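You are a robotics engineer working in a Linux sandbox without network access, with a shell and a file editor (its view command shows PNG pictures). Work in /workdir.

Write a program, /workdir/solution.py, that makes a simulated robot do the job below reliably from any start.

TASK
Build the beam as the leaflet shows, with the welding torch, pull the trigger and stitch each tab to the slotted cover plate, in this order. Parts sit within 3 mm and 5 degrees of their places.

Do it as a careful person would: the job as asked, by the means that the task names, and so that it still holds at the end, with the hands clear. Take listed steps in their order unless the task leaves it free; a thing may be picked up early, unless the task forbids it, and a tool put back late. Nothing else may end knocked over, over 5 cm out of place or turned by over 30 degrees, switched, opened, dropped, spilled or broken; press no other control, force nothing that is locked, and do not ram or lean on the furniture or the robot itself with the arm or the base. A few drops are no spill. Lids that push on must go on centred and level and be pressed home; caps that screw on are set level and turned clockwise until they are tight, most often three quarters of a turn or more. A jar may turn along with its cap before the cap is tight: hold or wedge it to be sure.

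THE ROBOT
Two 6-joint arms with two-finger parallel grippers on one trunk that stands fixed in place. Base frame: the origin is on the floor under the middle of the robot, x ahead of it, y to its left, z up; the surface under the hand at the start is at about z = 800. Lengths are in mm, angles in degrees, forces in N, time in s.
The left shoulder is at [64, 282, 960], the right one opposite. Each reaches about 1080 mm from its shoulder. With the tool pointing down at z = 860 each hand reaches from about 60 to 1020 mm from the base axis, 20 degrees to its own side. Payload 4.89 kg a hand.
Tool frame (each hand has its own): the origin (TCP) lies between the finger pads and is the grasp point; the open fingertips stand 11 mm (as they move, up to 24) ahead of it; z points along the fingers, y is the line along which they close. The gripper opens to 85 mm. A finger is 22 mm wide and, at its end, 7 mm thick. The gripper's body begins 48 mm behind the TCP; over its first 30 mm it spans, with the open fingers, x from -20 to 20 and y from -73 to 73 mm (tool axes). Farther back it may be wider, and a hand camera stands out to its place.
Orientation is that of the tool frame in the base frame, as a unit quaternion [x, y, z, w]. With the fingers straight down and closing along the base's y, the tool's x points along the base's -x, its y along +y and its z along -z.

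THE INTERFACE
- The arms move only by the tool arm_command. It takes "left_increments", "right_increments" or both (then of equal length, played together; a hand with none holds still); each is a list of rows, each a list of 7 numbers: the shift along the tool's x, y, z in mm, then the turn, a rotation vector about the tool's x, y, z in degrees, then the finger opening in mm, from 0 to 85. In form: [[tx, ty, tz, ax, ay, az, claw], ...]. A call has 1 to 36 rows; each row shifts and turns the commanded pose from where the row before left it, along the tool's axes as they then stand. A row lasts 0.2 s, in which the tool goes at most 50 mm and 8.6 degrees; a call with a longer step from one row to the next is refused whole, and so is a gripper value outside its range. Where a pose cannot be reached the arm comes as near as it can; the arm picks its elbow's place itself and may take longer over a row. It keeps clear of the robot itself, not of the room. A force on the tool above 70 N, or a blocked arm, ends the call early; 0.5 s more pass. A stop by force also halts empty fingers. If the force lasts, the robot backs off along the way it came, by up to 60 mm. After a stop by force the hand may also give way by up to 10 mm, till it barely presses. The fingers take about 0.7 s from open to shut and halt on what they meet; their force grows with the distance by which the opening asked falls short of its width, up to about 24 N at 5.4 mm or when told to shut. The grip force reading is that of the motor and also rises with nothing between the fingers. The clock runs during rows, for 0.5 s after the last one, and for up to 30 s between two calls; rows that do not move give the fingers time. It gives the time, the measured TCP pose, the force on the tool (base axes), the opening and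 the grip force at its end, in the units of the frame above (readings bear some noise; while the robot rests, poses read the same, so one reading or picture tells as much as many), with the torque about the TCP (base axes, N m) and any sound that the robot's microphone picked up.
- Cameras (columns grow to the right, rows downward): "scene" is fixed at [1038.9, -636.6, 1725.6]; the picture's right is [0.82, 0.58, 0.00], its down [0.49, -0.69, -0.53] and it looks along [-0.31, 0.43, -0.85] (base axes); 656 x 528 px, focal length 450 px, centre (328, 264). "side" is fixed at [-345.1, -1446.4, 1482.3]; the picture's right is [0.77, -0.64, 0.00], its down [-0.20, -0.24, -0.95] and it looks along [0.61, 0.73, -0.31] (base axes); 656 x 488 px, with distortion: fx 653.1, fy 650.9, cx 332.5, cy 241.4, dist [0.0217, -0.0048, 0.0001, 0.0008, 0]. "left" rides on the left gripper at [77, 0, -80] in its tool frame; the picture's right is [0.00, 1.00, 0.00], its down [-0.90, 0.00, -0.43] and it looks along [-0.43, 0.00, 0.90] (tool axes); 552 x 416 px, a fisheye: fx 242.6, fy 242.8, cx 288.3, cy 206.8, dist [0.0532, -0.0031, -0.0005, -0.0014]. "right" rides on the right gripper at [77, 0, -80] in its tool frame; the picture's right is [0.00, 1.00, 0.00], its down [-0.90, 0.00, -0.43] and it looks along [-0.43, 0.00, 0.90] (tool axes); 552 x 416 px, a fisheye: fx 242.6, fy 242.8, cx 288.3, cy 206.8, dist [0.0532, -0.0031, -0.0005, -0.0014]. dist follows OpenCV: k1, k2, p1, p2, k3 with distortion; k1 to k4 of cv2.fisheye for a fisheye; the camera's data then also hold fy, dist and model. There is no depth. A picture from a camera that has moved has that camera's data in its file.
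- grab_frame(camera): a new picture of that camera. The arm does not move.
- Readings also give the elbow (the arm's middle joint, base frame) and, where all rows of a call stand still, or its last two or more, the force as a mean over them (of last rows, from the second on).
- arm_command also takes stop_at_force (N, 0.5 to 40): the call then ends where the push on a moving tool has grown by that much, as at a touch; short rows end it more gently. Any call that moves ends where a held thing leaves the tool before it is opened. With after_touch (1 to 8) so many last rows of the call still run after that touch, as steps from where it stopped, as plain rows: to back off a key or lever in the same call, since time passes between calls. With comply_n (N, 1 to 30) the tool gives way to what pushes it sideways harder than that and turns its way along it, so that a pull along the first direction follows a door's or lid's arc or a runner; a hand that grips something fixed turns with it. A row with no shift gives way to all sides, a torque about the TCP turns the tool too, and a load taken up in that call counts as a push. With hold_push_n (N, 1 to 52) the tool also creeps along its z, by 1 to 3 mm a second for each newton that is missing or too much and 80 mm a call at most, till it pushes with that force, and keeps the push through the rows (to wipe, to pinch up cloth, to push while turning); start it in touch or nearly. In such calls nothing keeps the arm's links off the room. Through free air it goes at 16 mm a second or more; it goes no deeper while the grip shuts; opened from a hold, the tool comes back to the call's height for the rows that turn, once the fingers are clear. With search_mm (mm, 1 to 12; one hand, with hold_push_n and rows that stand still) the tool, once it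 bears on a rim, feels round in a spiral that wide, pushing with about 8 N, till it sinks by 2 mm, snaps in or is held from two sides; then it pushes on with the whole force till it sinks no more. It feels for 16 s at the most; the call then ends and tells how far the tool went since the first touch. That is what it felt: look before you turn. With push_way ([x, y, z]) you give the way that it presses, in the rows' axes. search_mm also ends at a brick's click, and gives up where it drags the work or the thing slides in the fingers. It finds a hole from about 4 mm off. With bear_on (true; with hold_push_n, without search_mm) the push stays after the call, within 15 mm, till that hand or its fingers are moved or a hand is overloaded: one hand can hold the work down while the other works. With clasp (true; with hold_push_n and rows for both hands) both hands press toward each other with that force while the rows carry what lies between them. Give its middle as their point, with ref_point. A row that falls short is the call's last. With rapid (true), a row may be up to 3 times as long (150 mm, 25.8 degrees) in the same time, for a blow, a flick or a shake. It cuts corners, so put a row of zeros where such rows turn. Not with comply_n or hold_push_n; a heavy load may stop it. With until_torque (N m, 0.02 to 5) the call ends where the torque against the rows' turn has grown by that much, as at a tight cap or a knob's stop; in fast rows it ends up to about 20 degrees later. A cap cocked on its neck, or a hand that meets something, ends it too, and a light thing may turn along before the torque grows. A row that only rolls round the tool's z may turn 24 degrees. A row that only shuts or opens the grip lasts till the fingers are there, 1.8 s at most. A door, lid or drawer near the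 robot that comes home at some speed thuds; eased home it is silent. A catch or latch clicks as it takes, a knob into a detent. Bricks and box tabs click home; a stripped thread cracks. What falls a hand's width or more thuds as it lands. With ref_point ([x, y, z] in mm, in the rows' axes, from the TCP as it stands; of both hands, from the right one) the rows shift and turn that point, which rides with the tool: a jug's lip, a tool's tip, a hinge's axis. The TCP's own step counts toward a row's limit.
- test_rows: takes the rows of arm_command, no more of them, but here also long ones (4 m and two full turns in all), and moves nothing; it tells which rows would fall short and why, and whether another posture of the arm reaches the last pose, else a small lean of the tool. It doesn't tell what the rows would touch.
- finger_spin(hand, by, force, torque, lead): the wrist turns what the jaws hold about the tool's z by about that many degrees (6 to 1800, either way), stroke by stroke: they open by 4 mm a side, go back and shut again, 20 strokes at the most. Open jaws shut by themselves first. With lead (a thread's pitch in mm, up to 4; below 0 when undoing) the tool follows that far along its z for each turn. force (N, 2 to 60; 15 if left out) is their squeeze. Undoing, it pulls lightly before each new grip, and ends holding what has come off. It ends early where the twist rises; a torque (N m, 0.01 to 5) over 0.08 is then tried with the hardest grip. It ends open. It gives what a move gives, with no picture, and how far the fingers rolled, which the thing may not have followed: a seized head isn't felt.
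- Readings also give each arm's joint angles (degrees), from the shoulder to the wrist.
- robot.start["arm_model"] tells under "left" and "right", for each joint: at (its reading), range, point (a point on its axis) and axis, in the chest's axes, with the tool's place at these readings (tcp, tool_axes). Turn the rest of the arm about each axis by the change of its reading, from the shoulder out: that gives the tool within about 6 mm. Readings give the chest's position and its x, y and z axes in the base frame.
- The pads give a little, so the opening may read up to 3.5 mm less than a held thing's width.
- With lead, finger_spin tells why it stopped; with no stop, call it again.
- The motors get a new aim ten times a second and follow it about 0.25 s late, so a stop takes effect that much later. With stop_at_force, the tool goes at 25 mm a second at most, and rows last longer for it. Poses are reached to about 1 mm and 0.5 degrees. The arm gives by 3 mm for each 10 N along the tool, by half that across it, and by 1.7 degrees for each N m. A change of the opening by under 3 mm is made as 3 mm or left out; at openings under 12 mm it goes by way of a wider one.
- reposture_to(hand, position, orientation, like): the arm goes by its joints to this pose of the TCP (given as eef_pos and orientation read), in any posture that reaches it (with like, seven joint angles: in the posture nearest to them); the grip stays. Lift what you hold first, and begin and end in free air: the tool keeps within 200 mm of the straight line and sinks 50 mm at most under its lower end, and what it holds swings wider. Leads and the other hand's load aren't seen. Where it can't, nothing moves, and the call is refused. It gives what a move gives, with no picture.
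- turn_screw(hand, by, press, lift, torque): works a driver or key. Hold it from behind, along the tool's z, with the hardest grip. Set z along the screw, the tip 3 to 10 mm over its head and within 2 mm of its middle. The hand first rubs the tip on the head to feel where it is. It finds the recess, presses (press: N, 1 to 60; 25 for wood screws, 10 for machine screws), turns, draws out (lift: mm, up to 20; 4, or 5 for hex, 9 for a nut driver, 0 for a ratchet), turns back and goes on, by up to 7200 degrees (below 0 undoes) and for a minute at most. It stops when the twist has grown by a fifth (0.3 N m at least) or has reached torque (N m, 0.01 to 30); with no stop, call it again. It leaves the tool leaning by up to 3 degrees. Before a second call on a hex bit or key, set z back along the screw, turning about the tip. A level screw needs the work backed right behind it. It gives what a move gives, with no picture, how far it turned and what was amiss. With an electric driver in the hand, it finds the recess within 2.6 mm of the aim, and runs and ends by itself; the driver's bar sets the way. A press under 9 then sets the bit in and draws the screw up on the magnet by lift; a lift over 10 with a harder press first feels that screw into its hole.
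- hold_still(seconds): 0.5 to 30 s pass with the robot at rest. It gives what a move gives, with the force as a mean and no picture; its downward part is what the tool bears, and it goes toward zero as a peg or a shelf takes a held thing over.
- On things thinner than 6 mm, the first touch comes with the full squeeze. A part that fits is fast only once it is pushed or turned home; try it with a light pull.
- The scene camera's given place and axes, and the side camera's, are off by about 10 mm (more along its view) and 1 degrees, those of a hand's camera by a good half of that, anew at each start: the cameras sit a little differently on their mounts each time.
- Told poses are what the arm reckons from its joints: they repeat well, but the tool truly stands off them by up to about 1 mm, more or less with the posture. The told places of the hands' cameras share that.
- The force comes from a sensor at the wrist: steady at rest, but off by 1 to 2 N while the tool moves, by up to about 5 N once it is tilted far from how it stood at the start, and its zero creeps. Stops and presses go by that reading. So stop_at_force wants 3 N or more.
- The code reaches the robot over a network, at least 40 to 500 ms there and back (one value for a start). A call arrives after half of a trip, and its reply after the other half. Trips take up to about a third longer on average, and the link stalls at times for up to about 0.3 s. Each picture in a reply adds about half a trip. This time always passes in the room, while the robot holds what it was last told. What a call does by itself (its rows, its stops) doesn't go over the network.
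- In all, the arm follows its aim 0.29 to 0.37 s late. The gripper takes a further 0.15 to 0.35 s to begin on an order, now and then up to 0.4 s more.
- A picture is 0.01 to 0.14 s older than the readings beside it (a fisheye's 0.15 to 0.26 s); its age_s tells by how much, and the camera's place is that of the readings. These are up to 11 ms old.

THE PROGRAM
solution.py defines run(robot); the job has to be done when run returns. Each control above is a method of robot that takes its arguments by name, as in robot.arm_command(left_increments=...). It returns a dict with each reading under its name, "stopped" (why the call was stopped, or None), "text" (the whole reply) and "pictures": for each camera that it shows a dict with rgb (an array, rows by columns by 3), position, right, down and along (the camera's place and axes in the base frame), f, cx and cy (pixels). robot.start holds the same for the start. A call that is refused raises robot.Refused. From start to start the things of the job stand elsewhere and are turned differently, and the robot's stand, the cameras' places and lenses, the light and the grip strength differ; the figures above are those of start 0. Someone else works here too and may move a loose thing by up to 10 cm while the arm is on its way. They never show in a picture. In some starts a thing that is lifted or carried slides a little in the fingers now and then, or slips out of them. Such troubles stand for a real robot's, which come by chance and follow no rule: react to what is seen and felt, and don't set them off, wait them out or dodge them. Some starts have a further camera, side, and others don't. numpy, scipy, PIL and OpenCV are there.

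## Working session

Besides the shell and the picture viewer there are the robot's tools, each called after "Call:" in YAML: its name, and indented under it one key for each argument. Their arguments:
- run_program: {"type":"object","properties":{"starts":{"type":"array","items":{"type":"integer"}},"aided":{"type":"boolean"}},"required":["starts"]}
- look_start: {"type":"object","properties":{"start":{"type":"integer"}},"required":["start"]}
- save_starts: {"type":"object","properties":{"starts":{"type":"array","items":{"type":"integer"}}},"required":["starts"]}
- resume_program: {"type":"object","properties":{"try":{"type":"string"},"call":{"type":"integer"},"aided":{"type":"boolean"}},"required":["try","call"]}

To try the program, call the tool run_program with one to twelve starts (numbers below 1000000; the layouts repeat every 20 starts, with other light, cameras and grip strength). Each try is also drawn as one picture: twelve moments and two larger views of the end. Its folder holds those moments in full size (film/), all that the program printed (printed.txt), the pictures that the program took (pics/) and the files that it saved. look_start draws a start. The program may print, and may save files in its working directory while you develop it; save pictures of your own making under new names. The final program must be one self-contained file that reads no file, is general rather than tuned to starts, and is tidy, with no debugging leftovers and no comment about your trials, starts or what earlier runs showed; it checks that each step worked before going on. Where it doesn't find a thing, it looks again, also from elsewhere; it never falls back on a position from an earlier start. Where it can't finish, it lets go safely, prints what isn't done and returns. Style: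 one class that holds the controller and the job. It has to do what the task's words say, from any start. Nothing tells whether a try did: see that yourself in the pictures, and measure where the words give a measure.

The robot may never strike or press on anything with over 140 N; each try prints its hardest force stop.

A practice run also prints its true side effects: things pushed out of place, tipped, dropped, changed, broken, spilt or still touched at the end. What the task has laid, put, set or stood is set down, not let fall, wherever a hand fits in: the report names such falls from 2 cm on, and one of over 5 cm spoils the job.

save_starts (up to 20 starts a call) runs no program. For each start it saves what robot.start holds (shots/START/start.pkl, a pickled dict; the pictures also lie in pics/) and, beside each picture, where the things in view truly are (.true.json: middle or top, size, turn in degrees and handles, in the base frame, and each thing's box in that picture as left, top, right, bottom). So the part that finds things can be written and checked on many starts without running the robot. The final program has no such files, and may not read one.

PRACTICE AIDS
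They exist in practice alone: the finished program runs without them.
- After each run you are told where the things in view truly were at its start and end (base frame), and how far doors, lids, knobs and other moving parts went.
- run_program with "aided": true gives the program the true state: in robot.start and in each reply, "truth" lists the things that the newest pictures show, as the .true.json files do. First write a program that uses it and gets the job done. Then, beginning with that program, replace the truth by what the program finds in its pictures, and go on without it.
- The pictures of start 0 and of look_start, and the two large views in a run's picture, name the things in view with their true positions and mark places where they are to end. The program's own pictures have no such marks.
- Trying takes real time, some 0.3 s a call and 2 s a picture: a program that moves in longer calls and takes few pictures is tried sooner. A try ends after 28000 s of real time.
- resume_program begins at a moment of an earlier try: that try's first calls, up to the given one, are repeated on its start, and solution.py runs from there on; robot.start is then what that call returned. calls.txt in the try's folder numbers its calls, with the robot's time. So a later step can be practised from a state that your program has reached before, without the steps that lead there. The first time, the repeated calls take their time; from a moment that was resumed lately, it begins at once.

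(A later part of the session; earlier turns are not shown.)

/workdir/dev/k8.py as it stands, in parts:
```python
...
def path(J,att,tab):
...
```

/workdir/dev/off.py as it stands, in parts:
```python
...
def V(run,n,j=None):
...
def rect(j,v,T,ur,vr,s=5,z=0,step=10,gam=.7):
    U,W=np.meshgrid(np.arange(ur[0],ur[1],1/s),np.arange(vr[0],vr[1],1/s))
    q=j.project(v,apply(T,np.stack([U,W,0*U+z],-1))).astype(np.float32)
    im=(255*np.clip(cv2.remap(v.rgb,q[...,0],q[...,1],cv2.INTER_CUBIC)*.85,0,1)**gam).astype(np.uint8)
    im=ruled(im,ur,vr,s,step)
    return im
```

```bash
cd /workdir; cat src/p4_build.py src/p5_torch.py
```

```text
    # ------------------------------------------------------------------ building

    @staticmethod
    def over(T, height):
        """The tool pointing down at this height over a part, closing across it, its camera on the robot's side."""
        yaw = (heading(T) + 135) % 180 - 135
        return pose(*apply(T, vec(0, 0, height)), rz=yaw) @ DOWN

    def hand_for(self, part, lying):
        goals = [self.over(T, 110) for T in (lying, self.jig @ part.place)]
        strain = {hand: max(self.overreach(hand, goal) for goal in goals) for hand in HANDS}
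        return 'left' if strain['left'] < max(-10, strain['right']) else 'right'

    def look_beside(self, hand, T, opening):
        """A view of a standing part from a little to one side, so that its face shows."""
        goal = placed(self.over(T, 0), [*T[:2, 3], CARRY_Z])
        aside = goal[:3, 1] * -np.sign(goal[:3, 1] @ vec(1, .5, 0))
        return self.look_from(hand, pose(*35 * aside) @ goal, opening)

    def others(self, part, what):
        T = getattr(self, what)
        return [(model.boxes, T @ at) for model, at in self.things_of(what)
                if at is not part.place and at is not part.home]

    def locate(self, hand, part):
        """The part's pose in its holder, from a close view."""
        for _ in range(3):
            view = self.look_beside(hand, self.board @ part.home, part.thick + 26)
            if self.refresh(view, 'board'):
                T, share = self.fit([view], [(part.model, HERE)], self.board @ part.home, (2, 1, .3, .3, .3, 1),
                                    (3, 2, 2), self.others(part, 'board'))
                self.note('locate', part.name, parts_of(inv(self.board @ part.home) @ T), share)
                return T if share > .45 else None
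            self.find(hand, 'board')
        raise Trouble('the board does not stay in sight')

    def holds(self, hand, part):
        return abs(self.width(hand) - part.thick) < 2.5

    def pick(self, hand, part, T):
        """Takes the part that stands at T and lifts it. Returns its pose in the tool's frame, or None."""
        goal = self.over(T, part.grip)
        self.go(hand, pose(z=40) @ goal, part.thick + 20, rest=1)
        self.settle(hand, pose(z=40) @ goal)
        if not self.go(hand, self.shifted(hand, goal), step=10, stop_at_force=6):
            self.grip(hand, 0)
            held = inv(self.measured(hand)) @ T
            if self.holds(hand, part):
                self.rise(hand, goal[2, 3] + 20, step=7)
            if self.holds(hand, part):
                self.rise(hand, CARRY_Z, step=15)
            if self.holds(hand, part):
                return pose(y=-held[1, 3]) @ held
        self.grip(hand, part.thick + 16)
        self.rise(hand, CARRY_Z)
        return None

    def in_hand(self, view, part, held):
        """The held part's pose in the tool's frame. Only the cover plate shows how far it has slid."""
        thing, T, slack = [(part.model, HERE)], view.tool @ held, (0, 1, 0, 0, 0, .3)
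        if part.model is COVER:
            T = self.best_of([view], thing, T, [(0, 0, z, 0, 0, 0) for z in np.arange(-9, 2.)], .8)
            slack = (1, 1, 2, 1, 1, .3)
        T, share = self.fit([view], thing, T, slack, (3, 2, 2))
        self.note('in hand', parts_of(inv(view.tool @ held) @ T), share)
        return inv(view.tool) @ T if share > .5 else held

    def seat_pose(self, part, held):
        """The tool's pose with the held part in its place."""
        goals = [self.jig @ part.place @ pose(rz=flip) @ inv(held) for flip in (0, 180)]
        return max(goals, key=lambda goal: goal[:3, 0] @ vec(-1, 1, 0))

    def line_up(self, hand, part, held, clearance):
        """Holds the part just over its place, measuring part and jig in the same picture. None if it is lost."""
        for _ in range(4):
            goal = self.seat_pose(part, held)
            view = self.look_from(hand, placed(goal, [*goal[:2, 3], CARRY_Z]))
            if not self.holds(hand, part):
                return None
            held = self.in_hand(view, part, held)
            if not self.refresh(view, 'jig', [(part.model.boxes, view.tool @ held)]):
                self.find(hand, 'jig')
                continue
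            if np.linalg.norm((self.seat_pose(part, held) - view.tool)[:2, 3]) > 15:
                continue
            self.go(hand, self.shifted(hand, pose(z=clearance) @ self.seat_pose(part, held)), step=12, rest=2)
            view = self.picture(hand)
            if not self.holds(hand, part):
                return None
            held = self.in_hand(view, part, held)
            if self.refresh(view, 'jig', [(part.model.boxes, view.tool @ held)]):
                if np.linalg.norm((self.seat_pose(part, held) - view.tool)[:2, 3]) < 5:
                    return held
            self.rise(hand, CARRY_Z)
        raise Trouble('the jig does not stay in sight')

    def insert(self, hand, part, held):
        """Lowers the part into its place, feeling round for it where it stops short. False if it is lost."""
        for _ in range(3):
            held = self.line_up(hand, part, held, part.entry + 10)
            if held is None:
                return False
            seat, short = self.seat_pose(part, held), part.entry
            for x, y in FEELING:
                if y and short < part.entry - 2.5:
                    continue
                goal = seat @ pose(x, y)
                self.settle(hand, placed(goal, [*goal[:2, 3], self.measured(hand)[2, 3]]))
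                self.go(hand, self.shifted(hand, pose(z=-3) @ goal), step=4, stop_at_force=6)
                short = self.measured(hand)[2, 3] - seat[2, 3]
                self.note('insert', (x, y), round(short, 1), parts_of(inv(goal) @ self.measured(hand)), self.last[hand + '_force'])
                if short < (15 if part.model is RIB else 2.5) or not self.holds(hand, part):
                    return True
                self.go(hand, pose(z=4) @ self.aim[hand], step=5, rest=1)
            if short < part.entry - 2.5:
                self.go(hand, self.shifted(hand, pose(z=-3) @ seat), step=4, stop_at_force=6)
                return True
            self.rise(hand, CARRY_Z, step=10)
        raise Trouble(f'a {part.name} does not go into its place')

    def seated(self, hand, part):
        """The part's pose near its place in the jig, from a close view, or None."""
        place = self.jig @ part.place
        view = self.look_beside(hand, place, None)
        self.refresh(view, 'jig', [(part.model.boxes, place)])
        place, thing, screens = self.jig @ part.place, [(part.model, HERE)], self.others(part, 'jig')
        T = self.best_of([view], thing, place, [(x, 0, z, 0, 0, 0) for x in (-2, 0, 2) for z in range(0, 43)], 1, screens)
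        T, share = self.fit([view], thing, T, (2, 1, 3, 2, 2, 1), (3, 2, 2), screens)
        self.note('seated', parts_of(inv(place) @ T), share)
        return T if share > .45 else None

    def fit_part(self, part):
        T = None
        for _ in range(6):
            hand = self.hand_for(part, self.board @ part.home)
            self.park('left' if hand == 'right' else 'right')
            T = self.locate(hand, part) if T is None else T
            if T is None:
                raise Trouble(f'a {part.name} is not to be found')
            held, T = self.pick(hand, part, T), None
            if held is None:
                continue
            part.state = 'held'
            inserted = self.insert(hand, part, held)
            self.grip(hand, part.thick + 14)
            self.rise(hand, CARRY_Z)
            T = self.seated(hand, part) if inserted else None
            if T is not None:
                off = apply(T, part.model.points) - apply(self.jig @ part.place, part.model.points)
                if np.abs(off).max() < (5 if part.model is RIB else 2.8):
                    part.state = 'placed'
                    return
            part.state = 'waiting'
        raise Trouble(f'a {part.name} does not go into its place')

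    def build(self):
        self.park('left')
        self.calibrate('right')
        self.park('right')
        self.calibrate('left')
        self.find('left', 'board')
        for part in self.parts:
            self.fit_part(part)

    # ------------------------------------------------------------------ handling the torch

    @staticmethod
    def torch_at(point, position, yaw, pitch, roll=0.):
        """The torch with this point of it at position, turned left from the base's y, nose down and trigger down."""
        T = pose(rz=90 + yaw) @ pose(ry=pitch) @ pose(rx=-roll)
        return placed(T, position - T[:3, :3] @ point[:3, 3])

    def watch(self, views, T, pivot, changes, blur):
        """The held torch's pose, which may have moved by such changes about the pivot on it since it was at T."""
        things = [(model, inv(pivot) @ at) for model, at in TORCH]
        G = self.lock_on(views, things, T @ pivot, changes, blur, (4, 4, 4, 4, 4, 4))
        G, share = self.fit(views, things, G, (8, 8, 8, 8, 8, 8), (3, 2, 2))
        self.note('watch', parts_of(inv(T @ pivot) @ G), share)
        if share < .6:
            raise Trouble('the torch is not where the hands should have it')
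        return G @ inv(pivot)

    def watch_carried(self, views, T):
        return self.watch(views, T, CARRY_GRIP, spread(x=(6, 6), z=(16, 4), ry=(18, 2), rz=(12, 1)), 2)

    def see_nozzle(self):
        """Measures the nozzle in a new view of the left camera, and returns that view."""
        view = self.picture('left')
        nozzle = [(NOZZLE, inv(NECK) @ TIP)]
        for held, changes in ((self.in_left, spread(x=(4, 4), z=(12, 3), ry=(10, 1.25), rz=(7, 1))),
                              (inv(NECK_GRIP), spread(x=(8, 4), z=(9, 3), ry=(20, 1.25), rz=(8, 1))),
                              (self.in_left, spread(x=(8, 4), z=(36, 4), ry=(16, 2), rz=(7, 1)))):
            found = self.lock_on([view], nozzle, view.tool @ held @ NECK, changes, 1.2, (4, 2, 4, 0, 4, 4))
            found, share = self.fit([view], nozzle, found, (20, 4, 20, 0, 20, 20), (3, 2, 2, 2))
            self.note('wire', parts_of(inv(view.tool @ inv(NECK_GRIP) @ NECK) @ found), share, 'elev', np.degrees(np.arcsin(-found[2, 0])), self.last['left_force'], self.last['right_force'], self.last['left_torque'][2], self.width('left'), self.width('right'))
            if share > .72:
                self.in_left = inv(view.tool) @ found @ inv(NECK)
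                view.screens.append((NOZZLE_SCREEN, found @ inv(NECK) @ TIP))
                return view
        raise Trouble('the nozzle is not where the hands should have it')

    def watch_hanging(self):
        views = [self.see_nozzle(), self.picture('right')]
        views[0].screens.pop()
        T = self.watch(views, views[0].tool @ self.in_left, NECK, spread(rx=(24, 1), ry=(3, 1), rz=(2, .5)), 2.5)
        self.in_left = inv(views[0].tool) @ T
        return T

    def carry(self, T, goal, hands, **options):
        """Takes the torch from the pose T to goal with these hands. Returns goal."""
        change = goal @ inv(T)
        stopped = self.move({hand: change @ self.aim[hand] for hand in hands}, about=apply(T, TIP[:3, 3]),
                            **{'step': 10, 'turn': 3, **options})
        if min(self.width(hand) for hand in hands) < 10:
            raise Trouble('the torch slipped out of a hand')
        if stopped and 'stop_at_force' not in options:
            raise Trouble(f'the torch could not be carried: {stopped}')
        return goal

    def take_torch(self):
        """Picks the torch up by its handle with the right hand. Returns its pose."""
        self.find('right', 'torch')
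        for _ in range(6):
            goal = self.torch @ LYING @ CARRY_GRIP
            if not self.refresh(self.look_from('right', goal @ pose(z=-90), 65), 'torch'):
                self.find('right', 'torch')
                continue
            goal = self.torch @ LYING @ CARRY_GRIP
            self.go('right', goal @ pose(z=-35), step=20, rest=1)
            self.settle('right', goal @ pose(z=-35))
            if not self.go('right', self.shifted('right', goal), step=10, stop_at_force=8):
                if self.grip('right', 0) > 28:
                    if self.torch_home is None:
                        self.torch_home = self.torch @ LYING
                    self.in_right = inv(self.aim['right']) @ self.torch @ LYING
                    self.rise('right', goal[2, 3] + 20, step=4)
                    if self.width('right') > 28:
                        self.rise('right', goal[2, 3] + 90, step=7)
                    if self.width('right') > 28:
                        return self.aim['right'] @ self.in_right
            self.note('torch missed', self.width('right'), self.last['stopped'])
            self.grip('right', 65)
            self.rise('right', CARRY_Z)
        raise Trouble('the torch could not be picked up')

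    def hand_over(self, T):
        """Takes the torch's neck in the left hand too, and lowers its handle to where it can hang."""
        for along in range(-170, 90, 10):
            stage = self.torch_at(HERE, apply(self.jig, vec(along, -135, 115)), 12, -3)
            hanging = self.torch_at(NECK, [*apply(stage, NECK[:3, 3])[:2], 935], 12, -17)
            if self.overreach('left', hanging @ NECK_GRIP) < -8:
                break
        T = self.carry(T, stage, ['right'], rest=3)
        views = [self.picture('right')]
        T = self.watch_carried(views, T)
        self.go('left', self.reachable('left', pose(z=60) @ T @ NECK_GRIP @ pose(20, 70, -70)), 55, step=45)
        for offset in (pose(20, 70, -70), pose(0, 0, -60)):
            views.append(self.look_from('left', T @ NECK_GRIP @ offset))
            T = self.watch_carried(views, T)
        self.go('left', self.shifted('left', T @ NECK_GRIP), step=12, rest=1, stop_at_force=8)
        if not 10 < self.grip('left', 0) < 20:
            raise Trouble('the neck of the torch was missed')
        self.in_left = inv(NECK_GRIP)
        self.carry(T, hanging, HANDS, rest=2)

    def regrip(self, grip):
        """Moves the right hand to this grip while the torch hangs from the left one. Returns the torch's pose."""
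        self.grip('right', 85)
        T = self.watch_hanging()
        here = inv(T) @ self.measured('right')
        self.go('right', T @ placed(grip, (here[0, 3], grip[1, 3], max(here[2, 3], grip[2, 3]))), step=10, turn=5)
        self.go('right', T @ grip, step=10, turn=5, rest=2)
        T = self.watch_hanging()
        self.settle('right', T @ grip)
        self.in_right = inv(grip)
        if self.grip('right', 0) < 28:
            raise Trouble('the handle of the torch was missed')
        self.note('regrip', self.width('right'), self.last['right_finger_force'], self.last['right_force'])
        return T

    def hand_back(self):
        """Takes the hanging torch's weight in the right hand and frees the left one. Returns the torch's pose."""
        if self.width('left') < 10:
            raise Trouble('the torch slipped out of the left hand')
        T = self.regrip(CARRY_GRIP)
        T = self.carry(T, self.torch_at(NECK, apply(T, NECK[:3, 3]), heading(T) - 90, -3), HANDS, rest=2)
        self.grip('left', 55)
        self.go('left', self.aim['left'] @ pose(z=-60), step=15)
        views = [self.look_from('left', self.aim['left'] @ pose(20, 70, -10)), self.picture('right')]
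        self.park('left')
        return self.watch_carried(views, T)

    def lay_down(self, T):
        """Sets the torch down where it lay, and takes the right hand away."""
        self.set_down('right', self.torch_home @ inv(T) @ self.aim['right'])
        self.torch = self.torch_home @ inv(LYING)

    def torch_is_back(self):
        """Whether the torch is seen lying where it was taken from."""
        self.find('right', 'torch')
        off = parts_of(inv(self.torch_home) @ self.torch @ LYING)
        self.note('back', off)
        return np.linalg.norm(off[:3]) < 20 and abs(off[5]) < 6
```

```bash
cd /workdir; cat src/p6_weld.py src/p7_job.py src/p9_run.py dev/dbg.py dev/full.py dev/mk.sh dev/bd.py dev/off.py dev/cnt.py
```

```text
    # ------------------------------------------------------------------ welding

    def tip(self):
        """Where the wire's tip is, in the jig's frame."""
        return apply(inv(self.jig) @ self.measured('left') @ self.in_left, TIP[:3, 3])

    def guide(self, points):
        """Leads the wire's tip with both hands through these points of the jig's frame, a row for each."""
        shifts = (np.array(points, float) - self.tip()) @ self.jig[:3, :3].T
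        stopped = self.send({hand: [pose(*shift) @ self.aim[hand] for shift in shifts] for hand in HANDS})
        if stopped:
            raise Trouble(f'the torch could not be guided: {stopped}')

    def tip_to(self, *point):
        count = int(np.linalg.norm(point - self.tip()) / 8) + 1
        self.guide([*np.linspace(self.tip(), point, count + 1)[1:], point, point, point])

    def see_work(self):
        """Measures the nozzle and the cover plate in one view, and returns that view."""
        view = self.see_nozzle()
        T, share = self.track(view, [(COVER, self.parts[-1].place)], self.jig, 0, self.beads())
        self.note('work', parts_of(inv(self.jig) @ T)[[0, 1, 5]], share)
        if share < .7:
            raise Trouble('the beam is not where it was')
        self.jig = T
        self.note('tip', self.tip())
        if abs(apply(self.in_left, NECK[:3, 3])[2] - 5) > 14:
            raise Trouble('the neck of the torch slides in the fingers')
        if self.width('right') < 37:
            raise Trouble('the trigger is no longer pulled')
        return view

    def beads(self):
        return [(BEAD, self.jig @ pose(x)) for x in self.struck]

    def covered(self, view, x):
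        """Whether a bright bead hides the gap round the tab at x. An open gap is black, a mere scorch is brown."""
        gap = [(x + s * 2.1, y, COVER_TOP) for s in (-1, 1) for y in range(-10, 11)]
        gap += [(x + d, s * 10.2, COVER_TOP) for s in (-1, 1) for d in (-1, 0, 1)]
        plate = [(x + s * 13, y, COVER_TOP) for s in (-1, 1) for y in range(-10, 11, 2)]
        gap, plate = (self.sample(view.rgb, self.project(view, apply(self.jig, points))[None])[0]
                      for points in (gap, plate))
        gap = gap / np.median(plate, axis=0)
        black, brown = gap.mean(1) < .35, (gap.mean(1) < .75) & (gap[:, 0] > 1.3 * gap[:, 2])
        self.note('covered', x, black.mean(), brown.mean(), np.percentile(gap.mean(1), [0, 10, 20, 30, 50, 90]))
        return np.mean(black | brown) < .25

    def stitch(self, x):
        """Strikes the arc with a touch, draws the wire along just above the tab at x, and checks the bead."""
        start, end, up = vec(x, STRIKE, COVER_TOP), vec(x, FINISH, COVER_TOP), vec(0, 0, 1)
        for depth in (1.5, 3.):
            for _ in range(4):
                self.tip_to(*start + 7 * up)
                self.see_work()
                if np.linalg.norm(start + 7 * up - self.tip()) < 2.5:
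                    break
            else:
                raise Trouble('the wire does not stay over its tab')
            self.struck.add(x)
            seam = np.linspace(start, end, 26) + (3.5 - depth) * up
            self.guide([start + 3 * up, start, start - depth * up, start - depth * up, *seam[1:], seam[-1],
                        end + 8 * up, end + 16 * up])
            self.tip_to(x + 28, 5, COVER_TOP + 18)
            self.last = self.robot.hold_still(seconds=3)
            if self.covered(self.see_work(), x):
                self.open_tabs.remove(x)
                return
        raise Trouble('the torch lays no bead')

    def stitch_tabs(self):
        """Pulls the trigger, stands the torch up over the beam, stitches the open tabs and lets it hang again."""
        T = self.regrip(TRIGGER_GRIP)
        untwisted = self.aim['left'] @ inv(NECK_GRIP)
        T = self.carry(T, pose(*apply(T, NECK[:3, 3]) - apply(untwisted, NECK[:3, 3])) @ untwisted, ['right'])
        held, path = inv(self.aim['left']) @ T, [T]
        first, hanging = apply(T, TIP[:3, 3]), vec(heading(T) - 90, -np.degrees(np.arcsin(T[2, 0])), 0)
        try:
            for stage in (.25, .5, .75, 1):
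                tip = first + stage * (apply(self.jig, vec(75, 0, COVER_TOP + 38)) - first)
                goal = self.torch_at(TIP, tip, *(hanging + stage * (WELDING - hanging)))
                path.append(self.carry(path[-1], goal, HANDS, rest=3))
                view = self.see_nozzle()
                if stage == .5 and not self.refresh(view, 'jig', self.beads()):
                    if not self.spot(view, 'jig'):
                        raise Trouble('the beam was not found')
            self.see_work()
            for x in list(self.open_tabs):
                self.tip_to(x, STRIKE, COVER_TOP + 20)
                self.stitch(x)
        finally:
            self.swing_back(held, path[:-1])

    def swing_back(self, held, path):
        """Takes the torch, held so in the left hand, back along this path to where it hangs."""
        if self.width('left') < 10:
            raise Trouble('the torch slipped out of the left hand')
        if self.width('right') < 28:
            self.grip('right', 85)
            self.go('right', self.aim['right'] @ pose(z=-70), step=15)
        T = self.aim['left'] @ held
        for goal in [pose(z=20) @ T, *path[::-1]]:
            T = self.carry(T, goal, HANDS)

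    def weld(self):
        """Stitches the tabs and puts the torch back; after a mishap the torch is set down and taken anew."""
        self.park('left')
        for _ in range(5):
            try:
                T = self.take_torch()
                if self.open_tabs:
                    self.hand_over(T)
                    try:
                        self.stitch_tabs()
                    except Trouble as trouble:
                        print(f'Stitching was broken off: {trouble}.')
                    T = self.hand_back()
                self.lay_down(T)
            except Trouble as trouble:
                print(f'The torch is set down: {trouble}.')
                self.let_go()
            if not self.open_tabs and self.torch_is_back():
                self.torch_home = None
                return
        raise Trouble('the torch could not be worked')

    # ------------------------------------------------------------------ the job

    def set_down(self, hand, goal):
        """Takes the hand over the goal, lowers it till what it holds bears on something, and lets go."""
        self.rise(hand, goal[2, 3] + 90, step=10)
        self.go(hand, placed(goal, [*goal[:2, 3], self.aim[hand][2, 3]]), step=10, turn=3)
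        self.go(hand, pose(z=55) @ goal, step=10, rest=3)
        self.go(hand, pose(z=-6) @ goal, step=4, stop_at_force=8)
        self.note('set down', parts_of(inv(goal) @ self.measured(hand)), self.last[hand + '_force'])
        self.grip(hand, min(85, self.width(hand) + 30))
        self.go(hand, self.aim[hand] @ pose(z=-50), step=10)

    def let_go(self):
        """Sets down whatever is still held, a part in its holder and the torch on the table, and parks the hands."""
        holders = [hand for hand in HANDS if self.opening[hand] == 0 and self.width(hand) > 2]
        for hand in HANDS:
            if hand not in holders[:1]:
                self.grip(hand, 85 if hand == 'right' else 55)
                if self.aim[hand][2, 3] < 1050:
                    self.go(hand, self.aim[hand] @ pose(z=-60), step=15)
                self.park(hand)
        for hand in holders[:1]:
            goals = [self.over(self.board @ part.home, part.grip) for part in self.parts if part.state == 'held']
            if not goals and hand == 'right':
                goals = [self.torch_home @ inv(self.in_right)]
            goals = goals or [pose(-y / 8, y) @ self.torch_home @ NECK_GRIP for y in range(0, 400, 20)]
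            goal = min(goals, key=lambda goal: max(0, self.overreach(hand, pose(z=100) @ goal)))
            self.set_down(hand, self.reachable(hand, goal))
            self.park(hand)

    def work(self):
        """Does the job, or else lets go safely and prints what is not done."""
        try:
            self.build()
            self.weld()
            self.park('right')
            print('The beam is built, each tab is stitched and the torch is back in its place.')
        except (Trouble, self.robot.Refused) as trouble:
            undone = [f'a {part.name} is not in the beam' for part in self.parts if part.state != 'placed']
            undone += [f'{len(self.open_tabs)} tabs are not stitched'] * bool(self.open_tabs)
            undone += ['the torch may not be back in its place'] * (self.torch_home is not None)
            print(f'Stopped because {trouble}. Not done: {"; ".join(undone)}.')
            try:
                self.let_go()
            except (Trouble, self.robot.Refused) as trouble:
                print(f'The hands could not be cleared: {trouble}.')


def run(robot):
    BeamJob(robot).work()


import pickle, traceback
np.set_printoptions(suppress=True, precision=2, linewidth=200)
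class Dbg(BeamJob):
    count = 0; log = None
    def __init__(s, robot):
        if 'arm_model' not in robot.start: robot.start['arm_model'] = pickle.load(open('/workdir/shots/0/start.pkl', 'rb'))['arm_model']
        BeamJob.__init__(s, robot)
    def note(s, *a):
        a = [round(float(x), 2) if isinstance(x, (float, np.floating)) else x for x in a]
        with open('log.txt', 'a') as f: print(f"{s.last['time_s']:.0f}s", *a, file=f)
    def picture(s, hand):
        reply = s.robot.grab_frame(camera=hand); raw = reply['pictures'][hand]; s.truth = {t['name']: t for t in reply.get('truth') or []}
        v = s.view_of(raw, hand); s.count += 1
        d = dict(pic=raw, last={k: x for k, x in s.last.items() if k != 'pictures'}, hand=hand, mount=dict(s.mount), jig=s.jig, board=s.board, truth=s.truth, more=dict(torch=s.torch, T=getattr(s, 'T', None), in_left=s.in_left), states=[p.state for p in s.parts], by=[f.name for f in traceback.extract_stack()][-5:-1])
        pickle.dump(d, open(f'v{s.count:03d}.pkl', 'wb')); s.note('pic', s.count, hand, *d['by'][1:])
        return v
    def move(s, goals, *a, **k):
        st = BeamJob.move(s, goals, *a, **k)
        heard = [l for l in s.last['text'].split('\n') if l.startswith('heard') or 'reach' in l or 'leant' in l]
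        if (st and 'on the row' not in st) or heard: s.note('MOVE', st, heard, [f.name for f in traceback.extract_stack()][-5:-1])
        return st
    def watch(s, views, T, *a):
        T = BeamJob.watch(s, views, T, *a); s.T = T; s.check(T); return T
    def check(s, T):
        a, b, n = T[:3, :3].T
        o = ['   ypr', vec(heading(T) - 90, -np.degrees(np.arcsin(a[2])), np.degrees(np.arctan2(-b[2], n[2]))), 'H', T[:3, 3], 'tip', apply(T, TIP[:3, 3])]
        if getattr(s, 'checking', 0) and 'truth' in s.last:
            tr = {t['name']: t for c in ('scene', 'left') for t in s.robot.grab_frame(camera=c)['truth']}
            for name, p in (('torch trigger', (44.5, 22.7 - tr.get('torch trigger', {}).get('now', 0), 0)), ('gas nozzle', apply(TIP, (-31.5, 0, 0)))):
                if name in tr: o += [name[-7:], (vec(*tr[name]['centre']) - apply(T, p)) @ T[:3, :3], tr[name].get('now', '')]
        s.note(*o)
    def restore(s, path):
        d = pickle.load(open(path, 'rb'))
        for p, st in zip(s.parts, d.pop('states')): p.state = st
        d.pop('count', 0); s.__dict__.update(d)
    def keep(s, name):
        s.note('KEEP', name); pickle.dump({k: v for k, v in s.__dict__.items() if k not in ('robot', 'last', 'parts', 'truth')} | {'states': [p.state for p in s.parts]}, open(name + '.pkl', 'wb'))
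    def survey(s):
        s.park('right'); s.rise('left', 1000)
        for x in (-50, 50): s.look_at('left', apply(s.jig, vec(x, 0, 57)), 130, 0, 0, 85)
        a = s.aim['left']
        s.go('left', placed(pose(rz=25) @ pose(ry=-75) @ DOWN, s.jig[:3, 3] + (-60, 400, 260)), step=30, rest=2); s.picture('left')
        s.go('left', a, step=30)
    def see_work(s):
        v = BeamJob.see_work(s); s.note('  lag', *[(s.aim[h] - s.measured(h))[:3, 3] for h in HANDS])
        if 'torch trigger' in s.truth or 'welding torch' in s.truth: s.note('  truth', *[(k, s.truth[k]['centre']) for k in ('welding torch', 'gas nozzle') if k in s.truth], 'noz err', vec(*s.truth['gas nozzle']['centre']) - apply(v.tool @ s.in_left @ TIP, (-31.5, 0, 0)) if 'gas nozzle' in s.truth else '')
        return v
    def see_nozzle(s):
        v = BeamJob.see_nozzle(s)
        if getattr(s, 'both', 0) and s.width('right') < 60:
            r = s.picture('right'); w = SimpleNamespace(**vars(v)); w.screens = v.screens[:-1]
            things = [(m, inv(NECK) @ at) for m, at in TORCH[::2]]; G0 = v.tool @ s.in_left @ NECK
            G = s.ranked([r], things, G0, spread(rx=(30, 1), ry=(2, 1), rz=(1, .5)), 2.5)[0]
            G, sh = s.fit([w, r], things, G, (8,) * 6, (5, 4, 3, 2, 2)); T = G @ inv(NECK); s.in_left = inv(v.tool) @ T
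            a, b, n = T[:3, :3].T
            s.note('   BOTH ypr', vec(heading(T) - 90, -np.degrees(np.arcsin(a[2])), np.degrees(np.arctan2(-b[2], n[2]))), sh, 'in right', parts_of(TRIGGER_GRIP @ inv(r.tool) @ T))
        return v
def run(robot):
    j = Dbg(robot)
    j.work()
    j.keep('end')
    if j.jig is not None and not any(j.opening[h] == 0 for h in HANDS):
        j.survey()
#!/bin/bash
cd /workdir; cat src/p[0-8]*.py dev/dbg.py dev/$1.py > solution.py; python -m py_compile solution.py
from off import *
run=sys.argv[1]; ns=[int(a) for a in sys.argv[2:]]
ims=[]
for n in ns[:2]:
    j,v=V(run,n); ims.append(rect(j,v,j.jig,(-105,0) if n==ns[0] else (0,105),(-30,30),6,57))
if len(ns)>2:
    j,v=V(run,ns[2]); ims.append(np.ascontiguousarray(v.raw[::-1,::-1]))
grid(ims,3,'a.png')
import sys, glob, pickle, itertools, time
sys.path.insert(0,'/workdir/dev')
from PIL import Image
from vis import grid, load
_src=''.join(open(f).read() for f in sorted(glob.glob('/workdir/src/p*.py')))
exec(_src)
np.set_printoptions(suppress=True,precision=2,linewidth=200)
class Off(BeamJob):
    def __init__(s):
        s.mount={h:np.eye(4) for h in HANDS}; s.mount[None]=np.eye(4)
    def measured(s,h):
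        T=np.eye(4); T[:3,:3]=Rotation.from_quat(s.last[h+'_orientation']).as_matrix(); T[:3,3]=s.last[h+'_eef_pos']; return T
    def width(s,h): return s.last[h+'_grip_width']
    def old(s,run,name,hand):
        d=load(run,name); s.last=d['last']; v=s.view_of(d['pic'],hand); v.raw=d['pic']['rgb']; v.truth=d['reply'].get('truth'); return v
    def draw(s,v,things,T,scale=2,screens=(),crop=None,gam=.75,im=None,col=None):
        if im is None: im=cv2.resize((255*np.clip(v.rgb*.85,0,1)**gam).astype(np.uint8),None,fx=scale,fy=scale,interpolation=cv2.INTER_CUBIC)
        p,w=s.outline(v,things,T,screens)
        if len(p):
            q,n=s.across(v,p,w,T); o,g=s.nearest_edges(v,q,n,2)
            for a,oo,gg in zip(q,o,g):
                cv2.circle(im,tuple(np.round((a+.5)*scale-.5).astype(int)),1,col or ((0,255,0) if abs(oo)<1 and gg>.037 else (255,0,0)),-1)
        if crop=='auto':
            lo=np.maximum(q.min(0)-15,0)*scale; hi=(q.max(0)+15)*scale; im=im[int(lo[1]):int(hi[1]),int(lo[0]):int(hi[0])]
        elif crop: im=im[crop[1]*scale:crop[3]*scale,crop[0]*scale:crop[2]*scale]
        return im
def gridof(*axes): return list(itertools.product(*axes))
I4=np.eye(4)
def V(run,n,j=None):
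    d=pickle.load(open(glob.glob(f'/workdir/runs/{run}*')[0]+f'/v{n:03d}.pkl','rb'))
    j=j or Off()
    j.last=d['last']; j.mount=dict(d['mount']); j.jig=d['jig']; j.board=d['board']
    j.parts=parts()
    for p,st in zip(j.parts,d['states']): p.state=st
    for k,x in d.get('more',{}).items(): setattr(j,k,x)
    j.note=lambda *a: print(*a)
    v=j.view_of(d['pic'],d['hand']); v.raw=d['pic']['rgb']; v.by=d['by']
    return j,v
class _R:
    def __init__(s): s.start=pickle.load(open('/workdir/shots/0/start.pkl','rb'))
def parts(): return BeamJob(_R()).parts
from vis import ruled
def rect(j,v,T,ur,vr,s=5,z=0,step=10,gam=.7):
    U,W=np.meshgrid(np.arange(ur[0],ur[1],1/s),np.arange(vr[0],vr[1],1/s))
    q=j.project(v,apply(T,np.stack([U,W,0*U+z],-1))).astype(np.float32)
    im=(255*np.clip(cv2.remap(v.rgb,q[...,0],q[...,1],cv2.INTER_CUBIC)*.85,0,1)**gam).astype(np.uint8)
    im=ruled(im,ur,vr,s,step)
    return im
from off import *
run=sys.argv[1]; ims=[]
for f in sorted(glob.glob(glob.glob(f'/workdir/runs/{run}*')[0]+'/side*.pkl')):
    im=cv2.resize(pickle.load(open(f,'rb'))['rgb'][25:70,45:105],None,fx=2.1,fy=2.1,interpolation=cv2.INTER_CUBIC); cv2.putText(im,f[-6:-4],(2,12),0,.45,(255,255,0),1); ims.append(im)
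N=len(glob.glob(glob.glob(f'/workdir/runs/{run}*')[0]+'/v*.pkl'))
b=[]
for n,r in ((N-2,(-105,0)),(N-1,(0,105))):
    j,v=V(run,n); b.append(rect(j,v,j.jig,r,(-30,30),6,57))
top=np.hstack(ims[::-1]); low=np.hstack(b); W=max(top.shape[1],low.shape[1])
pad=lambda a: np.pad(a,((0,0),(0,W-a.shape[1]),(0,0)))
Image.fromarray(np.vstack([pad(top),pad(low)])).save('/workdir/pics/a.png')
```

```bash
cd /workdir; for s in 9 10 12 25; do echo == $s; ls runs/058_start$s/v*.pkl | wc -l; grep -E "covered|SHORT|SYNC|MOVE|work |back|missed" runs/058_start$s/log.txt | cut -c1-170; done
```

```text
== 9
74
207s SYNC left [-1.33 -1.11  2.62 -0.    0.49 -0.03] [-1.33 -1.21  2.52 -0.    0.32 -0.03]
419s SYNC right [-1.46  0.6  -1.15  0.03 -0.18  0.05] [-1.49  0.6  -1.05  0.03 -0.18  0.05]
440s pic 45 right work weld hand_over
482s MOVE None ['heard: click'] ['stitch_tabs', 'regrip', 'grip', 'go']
497s pic 56 left see_work see_nozzle see_nozzle
497s work [-0.35  0.18 -0.21] 0.93
502s pic 57 left see_work see_nozzle see_nozzle
502s work [ 0.17  0.21 -0.04] 0.9
515s pic 58 left see_work see_nozzle see_nozzle
515s work [-0.05 -0.05  0.05] 0.94
515s covered 75.0 0.0 0.0 [0.71 0.83 1.12 1.16 1.2  1.37]
520s pic 59 left see_work see_nozzle see_nozzle
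520s work [ 0.02 -0.4  -0.14] 0.95
534s pic 60 left see_work see_nozzle see_nozzle
534s work [-0.05  0.33  0.07] 0.96
534s covered 25.0 0.0 0.0 [0.68 1.02 1.14 1.18 1.22 1.4 ]
539s pic 61 left see_work see_nozzle see_nozzle
539s work [-0.02 -0.62 -0.07] 0.84
552s pic 62 left see_work see_nozzle see_nozzle
552s work [0.12 0.42 0.04] 0.96
552s covered -25.0 0.0 0.0 [0.64 0.97 1.08 1.11 1.16 1.27]
558s pic 63 left see_work see_nozzle see_nozzle
558s work [-0.04 -0.47 -0.02] 0.78
574s pic 64 left see_work see_nozzle see_nozzle
574s work [-0.09  0.29 -0.08] 1.0
574s covered -75.0 0.0 0.0 [0.77 0.93 0.96 1.06 1.14 1.28]
589s pic 66 right hand_back regrip watch_hanging
598s pic 68 right hand_back regrip watch_hanging
620s pic 69 left weld hand_back look_from
620s pic 70 right work weld hand_back
646s pic 71 right torch_is_back find look_from
646s back [ 0.48  0.14  0.   -0.01 -0.    1.29]
663s SYNC left [-0.56  0.89 -2.4   0.23 -0.22  0.  ] [-0.47  0.38 -2.3   0.12 -0.11  0.12]
== 10
74
327s SYNC left [-0.04  0.16 -2.01 -0.11 -0.11  0.06] [ 0.06  0.06 -1.9  -0.11 -0.11  0.06]
389s SYNC right [-1.7  -0.47  0.53  0.02 -0.03  0.37] [-1.81 -0.37  0.6   0.11  0.05  0.38]
412s pic 45 right work weld hand_over
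475s MOVE None ['heard: click'] ['stitch_tabs', 'regrip', 'grip', 'go']
492s pic 56 left see_work see_nozzle see_nozzle
492s work [-0.4   0.25  0.02] 0.94
497s pic 57 left see_work see_nozzle see_nozzle
497s work [ 0.23 -0.01  0.07] 0.83
511s pic 58 left see_work see_nozzle see_nozzle
511s work [-0.43  0.1   0.  ] 0.98
511s covered 75.0 0.0 0.0 [0.74 1.01 1.17 1.24 1.32 1.41]
517s pic 59 left see_work see_nozzle see_nozzle
517s work [ 0.04 -0.43 -0.2 ] 0.92
531s pic 60 left see_work see_nozzle see_nozzle
531s work [-0.66  0.04  0.05] 0.98
531s covered 25.0 0.0 0.0 [0.62 0.92 1.11 1.19 1.25 1.35]
537s pic 61 left see_work see_nozzle see_nozzle
537s work [ 0.58 -0.16 -0.12] 0.87
551s pic 62 left see_work see_nozzle see_nozzle
551s work [-0.39  0.05 -0.03] 0.92
551s covered -25.0 0.0 0.0 [0.92 1.   1.05 1.09 1.16 1.25]
557s pic 63 left see_work see_nozzle see_nozzle
557s work [ 0.82 -0.24  0.21] 0.79
570s pic 64 left see_work see_nozzle see_nozzle
570s work [-0.48  0.05 -0.19] 1.0
570s covered -75.0 0.0 0.0 [0.54 0.93 1.03 1.07 1.13 1.24]
587s pic 66 right hand_back regrip watch_hanging
597s pic 68 right hand_back regrip watch_hanging
616s pic 69 left weld hand_back look_from
616s pic 70 right work weld hand_back
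646s pic 71 right torch_is_back find look_from
646s back [ 1.25  1.3   0.01 -0.02 -0.    1.84]
663s SYNC left [-1.52  0.91  0.7  -0.23 -0.   -0.22] [-1.62  0.91  0.6  -0.23 -0.   -0.22]
== 12
95
182s SYNC left [-2.44 -0.71  2.29  0.08 -0.57  0.31] [-2.44 -0.81  2.19  0.08 -0.57  0.31]
424s pic 45 right work weld hand_over
465s MOVE None ['heard: click'] ['stitch_tabs', 'regrip', 'grip', 'go']
487s pic 56 left see_work see_nozzle see_nozzle
487s work [-0.09 -0.02 -0.03] 0.93
492s pic 57 left see_work see_nozzle see_nozzle
492s work [ 0.07 -0.37 -0.13] 0.82
505s pic 58 left see_work see_nozzle see_nozzle
505s work [-0.18  0.39  0.11] 0.95
505s covered 75.0 0.0 0.0 [0.84 0.97 1.07 1.17 1.29 1.5 ]
510s pic 59 left see_work see_nozzle see_nozzle
510s work [-0.24 -0.57 -0.14] 0.83
524s pic 60 left see_work see_nozzle see_nozzle
524s work [-0.39  0.35  0.17] 0.91
524s covered 25.0 0.0 0.0 [0.42 0.51 0.72 1.12 1.28 1.51]
534s pic 61 left see_work see_nozzle see_nozzle
534s work [ 0.62 -0.61 -0.4 ] 0.82
547s pic 62 left see_work see_nozzle see_nozzle
547s work [-0.3   0.24  0.15] 0.97
547s covered -25.0 0.12 0.0 [0.18 0.27 0.5  0.54 1.14 1.34]
554s pic 63 left see_work see_nozzle see_nozzle
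554s work [ 0.23 -0.68 -0.16] 0.62
572s pic 65 right hand_back regrip watch_hanging
581s pic 67 right hand_back regrip watch_hanging
599s pic 68 left weld hand_back look_from
599s pic 69 right work weld hand_back
660s pic 72 right work weld hand_over
666s SYNC left [ 0.5   2.33  1.35  0.05  0.19 -0.08] [ 0.48  2.33  1.45  0.05  0.19 -0.08]
699s MOVE None ['heard: click'] ['stitch_tabs', 'regrip', 'grip', 'go']
719s pic 83 left see_work see_nozzle see_nozzle
719s work [-0.24 -0.29 -0.03] 0.96
727s pic 84 left see_work see_nozzle see_nozzle
727s work [ 0.1  -1.08 -0.23] 0.82
740s pic 85 left see_work see_nozzle see_nozzle
740s work [-0.09  0.76 -0.11] 0.96
740s covered -75.0 0.0 0.0 [0.58 0.72 0.82 0.89 1.17 1.38]
757s pic 87 right hand_back regrip watch_hanging
762s pic 89 right hand_back regrip watch_hanging
780s pic 90 left weld hand_back look_from
780s pic 91 right work weld hand_back
810s pic 92 right torch_is_back find look_from
810s back [ 0.03  0.74  0.   -0.    0.    0.45]
== 25
74
176s SYNC right [ 0.54 -1.33 -2.26 -0.32  0.16 -0.25] [ 0.84 -1.43 -2.16 -0.32  0.16 -0.25]
357s SYNC right [-1.53 -1.9   0.19 -0.11  0.57  0.02] [-1.43 -1.69  0.39 -0.11  0.57  0.02]
402s SYNC right [ 2.55  0.65  0.2   0.23 -0.34  0.34] [ 2.55  0.45  0.2   0.23 -0.34  0.23]
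441s pic 45 right work weld hand_over
455s SYNC left [-0.24 -0.54  1.93  0.2   0.18  0.13] [-0.38 -0.55  1.9   0.2   0.18  0.13]
493s MOVE None ['heard: click'] ['stitch_tabs', 'regrip', 'grip', 'go']
512s pic 56 left see_work see_nozzle see_nozzle
512s work [ 0.43  0.74 -0.01] 0.97
521s pic 57 left see_work see_nozzle see_nozzle
521s work [0.27 0.22 0.  ] 0.93
535s pic 58 left see_work see_nozzle see_nozzle
535s work [-0.12 -0.26  0.  ] 0.96
535s covered 75.0 0.0 0.0 [0.56 0.79 0.99 1.19 1.25 1.44]
541s pic 59 left see_work see_nozzle see_nozzle
541s work [ 0.03  0.3  -0.06] 0.93
554s pic 60 left see_work see_nozzle see_nozzle
554s work [-0.22 -0.18  0.04] 0.96
554s covered 25.0 0.0 0.0 [0.52 0.75 1.03 1.17 1.23 1.44]
560s pic 61 left see_work see_nozzle see_nozzle
560s work [ 0.06  0.4  -0.15] 0.91
574s pic 62 left see_work see_nozzle see_nozzle
574s work [-0.2  -0.22  0.07] 0.98
574s covered -25.0 0.0 0.0 [0.6  0.83 1.   1.07 1.17 1.27]
580s pic 63 left see_work see_nozzle see_nozzle
580s work [ 0.53  0.05 -0.01] 0.87
594s pic 64 left see_work see_nozzle see_nozzle
594s work [-0.26 -0.07 -0.06] 0.98
594s covered -75.0 0.0 0.0 [0.61 0.85 1.01 1.04 1.14 1.28]
613s pic 66 right hand_back regrip watch_hanging
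623s pic 68 right hand_back regrip watch_hanging
642s pic 69 left weld hand_back look_from
642s pic 70 right work weld hand_back
676s pic 71 right torch_is_back find look_from
676s back [-0.25 -0.07 -0.   -0.02 -0.    2.18]
697s SYNC left [-0.39 -0.33 -1.78 -0.11 -0.35  0.11] [-0.48  0.17 -1.78 -0.11 -0.46 -0.  ]
```

```bash
cd /workdir; cat > dev/sv.py <<'E'
# survey sheet: python sv.py RUN  -> all starts of that run
from off import *
import os
rows=[]
for d in sorted(glob.glob(f'/workdir/runs/{sys.argv[1]}*'), key=lambda p:int(p.split('start')[-1])):
    if len(sys.argv)>2 and d.split('start')[-1] not in sys.argv[2:]: continue
    name=os.path.basename(d); N=len(glob.glob(d+'/v*.pkl'))
    def W(n):
        import off
        g=off.glob.glob; off.glob.glob=lambda p:[d]
        try: return V(name,n)
        finally: off.glob.glob=g
    b=[]
    for n,r in ((N-2,(-105,0)),(N-1,(0,105))):
        j,v=W(n); b.append(rect(j,v,j.jig,r,(-27,27),3.5,57,step=25))
    j,v=W(N); p=np.ascontiguousarray(v.raw[::-1,::-1]); h=b[0].shape[0]
    p=p[60:300,120:440]; p=cv2.resize(p,(int(p.shape[1]*h/p.shape[0]),h))
    row=np.hstack(b+[p]); cv2.putText(row,name,(40,30),0,.5,(255,255,0),1); rows.append(row)
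Image.fromarray(np.vstack(rows)).save('/workdir/pics/a.png')
E
cd dev && python sv.py 058
```

```text
(no output)
```

View /workdir/pics/a.png

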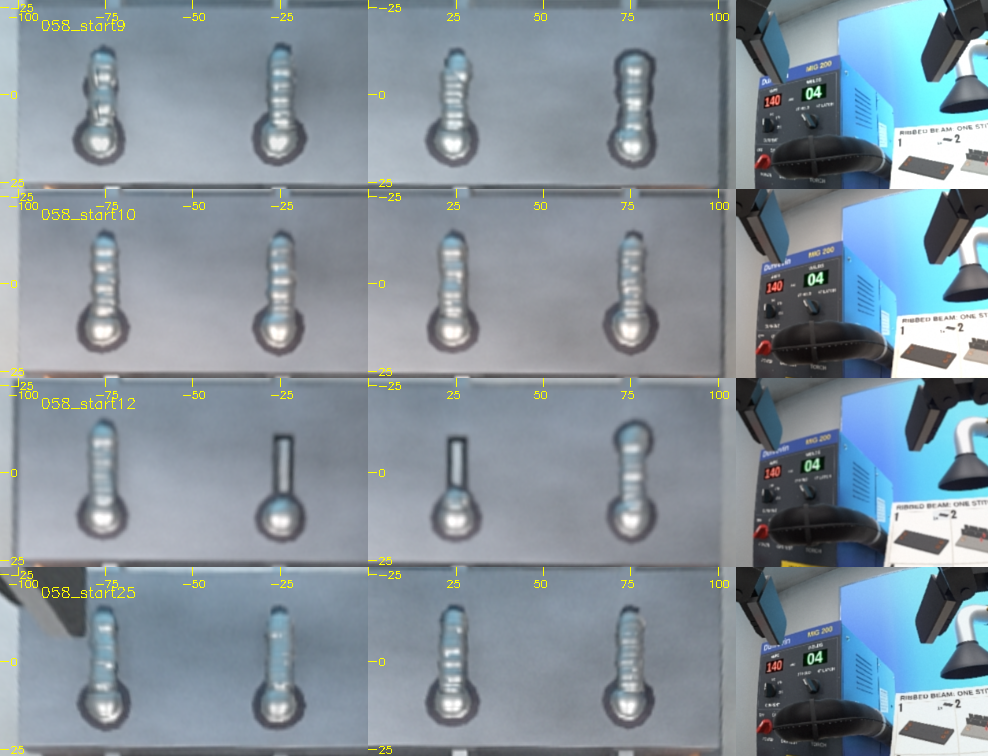

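```bash
cd /workdir; awk '/pic 52 /,/pic 66 /' runs/058_start12/log.txt | cut -c1-220; echo; grep -n "" runs/058_start12/calls.txt | sed -n 1,3p
```

```text
470s pic 52 left stitch_tabs see_nozzle see_nozzle
470s wire [ 0.13 -0.61  1.4  -1.6  -2.74  0.03] 0.8 elev -0.95 [-1.9, -0.8, 2.5] [2.0, -1.5, -11.6] -0.62 16.0 41.5
476s pic 53 left stitch_tabs see_nozzle see_nozzle
476s wire [ 0.21 -0.53  1.56 -1.6  -4.02  0.08] 0.85 elev 13.0 [-4.7, 0.9, 4.0] [5.3, -2.5, -14.5] -0.69 16.0 41.1
476s refresh jig [ 0.28  0.03 -0.1 ] 0.93
484s pic 54 left stitch_tabs see_nozzle see_nozzle
484s wire [ 0.06 -0.76  1.72 -1.62 -5.15  0.76] 0.88 elev 26.76 [-6.0, 4.9, 4.7] [8.1, -5.2, -17.0] -0.63 15.6 40.8
487s pic 55 left stitch_tabs see_nozzle see_nozzle
487s wire [ 0.03 -0.69  2.18 -1.61 -5.79  0.5 ] 0.93 elev 40.28 [-7.5, 7.0, 5.1] [10.8, -7.6, -16.5] -0.67 15.6 40.8
487s pic 56 left see_work see_nozzle see_nozzle
487s wire [ 0.01 -0.68  2.   -1.61 -6.03  0.5 ] 0.94 elev 40.05 [-7.5, 7.0, 5.1] [10.8, -7.6, -16.5] -0.67 15.6 40.8
487s work [-0.09 -0.02 -0.03] 0.93
487s tip [ 85.59   5.18 106.59]
487s   lag [ 1.36 -2.48 -2.48] [-3.45  3.18  2.82]
492s pic 57 left see_work see_nozzle see_nozzle
492s wire [ 0.08 -0.61  1.88 -1.61 -6.41  0.5 ] 0.97 elev 39.72 [-7.3, 7.2, 6.3] [10.0, -6.8, -16.3] -0.61 15.6 40.8
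492s work [ 0.07 -0.37 -0.13] 0.82
492s tip [75.05 14.1  64.02]
492s   lag [ 1.75 -2.23 -2.17] [-3.42  2.85  2.58]
505s pic 58 left see_work see_nozzle see_nozzle
505s wire [ 0.07 -0.71  1.89 -1.61 -6.74  0.62] 0.87 elev 39.5 [-7.3, 7.3, 5.8] [10.4, -8.1, -16.6] -0.75 15.6 40.8
505s work [-0.18  0.39  0.11] 0.95
505s tip [103.2    4.86  75.84]
505s   lag [ 1.36 -1.97 -2.42] [-3.58  3.    2.48]
505s covered 75.0 0.0 0.0 [0.84 0.97 1.07 1.17 1.29 1.5 ]
510s pic 59 left see_work see_nozzle see_nozzle
510s wire [ 0.11 -0.64  1.87 -1.61 -6.63  0.53] 0.92 elev 39.6 [-7.7, 8.3, 6.0] [11.4, -8.0, -16.1] -0.66 15.6 40.5
510s work [-0.24 -0.57 -0.14] 0.83
510s tip [24.88 13.93 63.75]
510s   lag [ 1.75 -1.74 -1.87] [-3.62  2.47  2.2 ]
524s pic 60 left see_work see_nozzle see_nozzle
524s wire [  1.21  -0.81   7.59  -1.6  -11.73   0.3 ] 0.93 elev 34.55 [-7.6, 5.8, 6.2] [10.7, -6.8, -16.5] -0.69 15.6 40.1
524s work [-0.39  0.35  0.17] 0.91
524s tip [61.43  9.62 85.9 ]
524s   lag [ 1.37 -1.46 -2.71] [-3.41  2.25  2.81]
524s covered 25.0 0.0 0.0 [0.42 0.51 0.72 1.12 1.28 1.51]
534s pic 61 left see_work see_nozzle see_nozzle
534s wire [  1.35  -0.66   7.52  -1.58 -11.88   0.16] 0.94 elev 34.56 [-8.3, 6.3, 5.9] [11.4, -5.5, -15.6] -0.64 15.6 40.1
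534s work [ 0.62 -0.61 -0.4 ] 0.82
534s tip [-25.63  13.02  64.74]
534s   lag [ 1.47 -1.35 -3.06] [-3.24  1.94  1.52]
547s pic 62 left see_work see_nozzle see_nozzle
547s wire [  1.65  -0.85  13.01  -1.62 -13.25   0.49] 0.93 elev 33.16 [-8.4, 6.3, 6.0] [11.1, -6.0, -16.4] -0.74 15.6 40.1
547s work [-0.3   0.24  0.15] 0.97
547s tip [ 7.46  7.88 80.89]
547s   lag [ 1.7  -1.05 -2.96] [-3.19  1.78  2.51]
547s covered -25.0 0.12 0.0 [0.18 0.27 0.5  0.54 1.14 1.34]
554s pic 63 left see_work see_nozzle see_nozzle
554s wire [  1.73  -0.73  12.99  -1.64 -12.27   0.62] 0.88 elev 34.35 [-9.2, 6.0, 6.5] [12.2, -4.7, -16.0] -0.63 15.6 41.1
554s work [ 0.23 -0.68 -0.16] 0.62
572s pic 64 left watch_hanging see_nozzle see_nozzle
572s wire [ 1.95 -0.97 12.37 -1.58 -0.13 -0.25] 0.93 elev -13.69 [-0.4, -3.8, -4.5] [0.5, -0.5, 1.0] -0.86 16.0 85.3
572s pic 65 right hand_back regrip watch_hanging
572s watch [ 0.14 -0.13  0.48 -1.53  0.73  0.12] 0.84
572s    ypr [ 10.47 -18.15   2.09] H [ 812.11 -149.08  874.16] tip [667.14 132.3  969.98]
581s pic 66 left watch_hanging see_nozzle see_nozzle

1:1 1.8 s arm_command
2:2 3.4 s arm_command
3:3 3.5 s grab_frame
```

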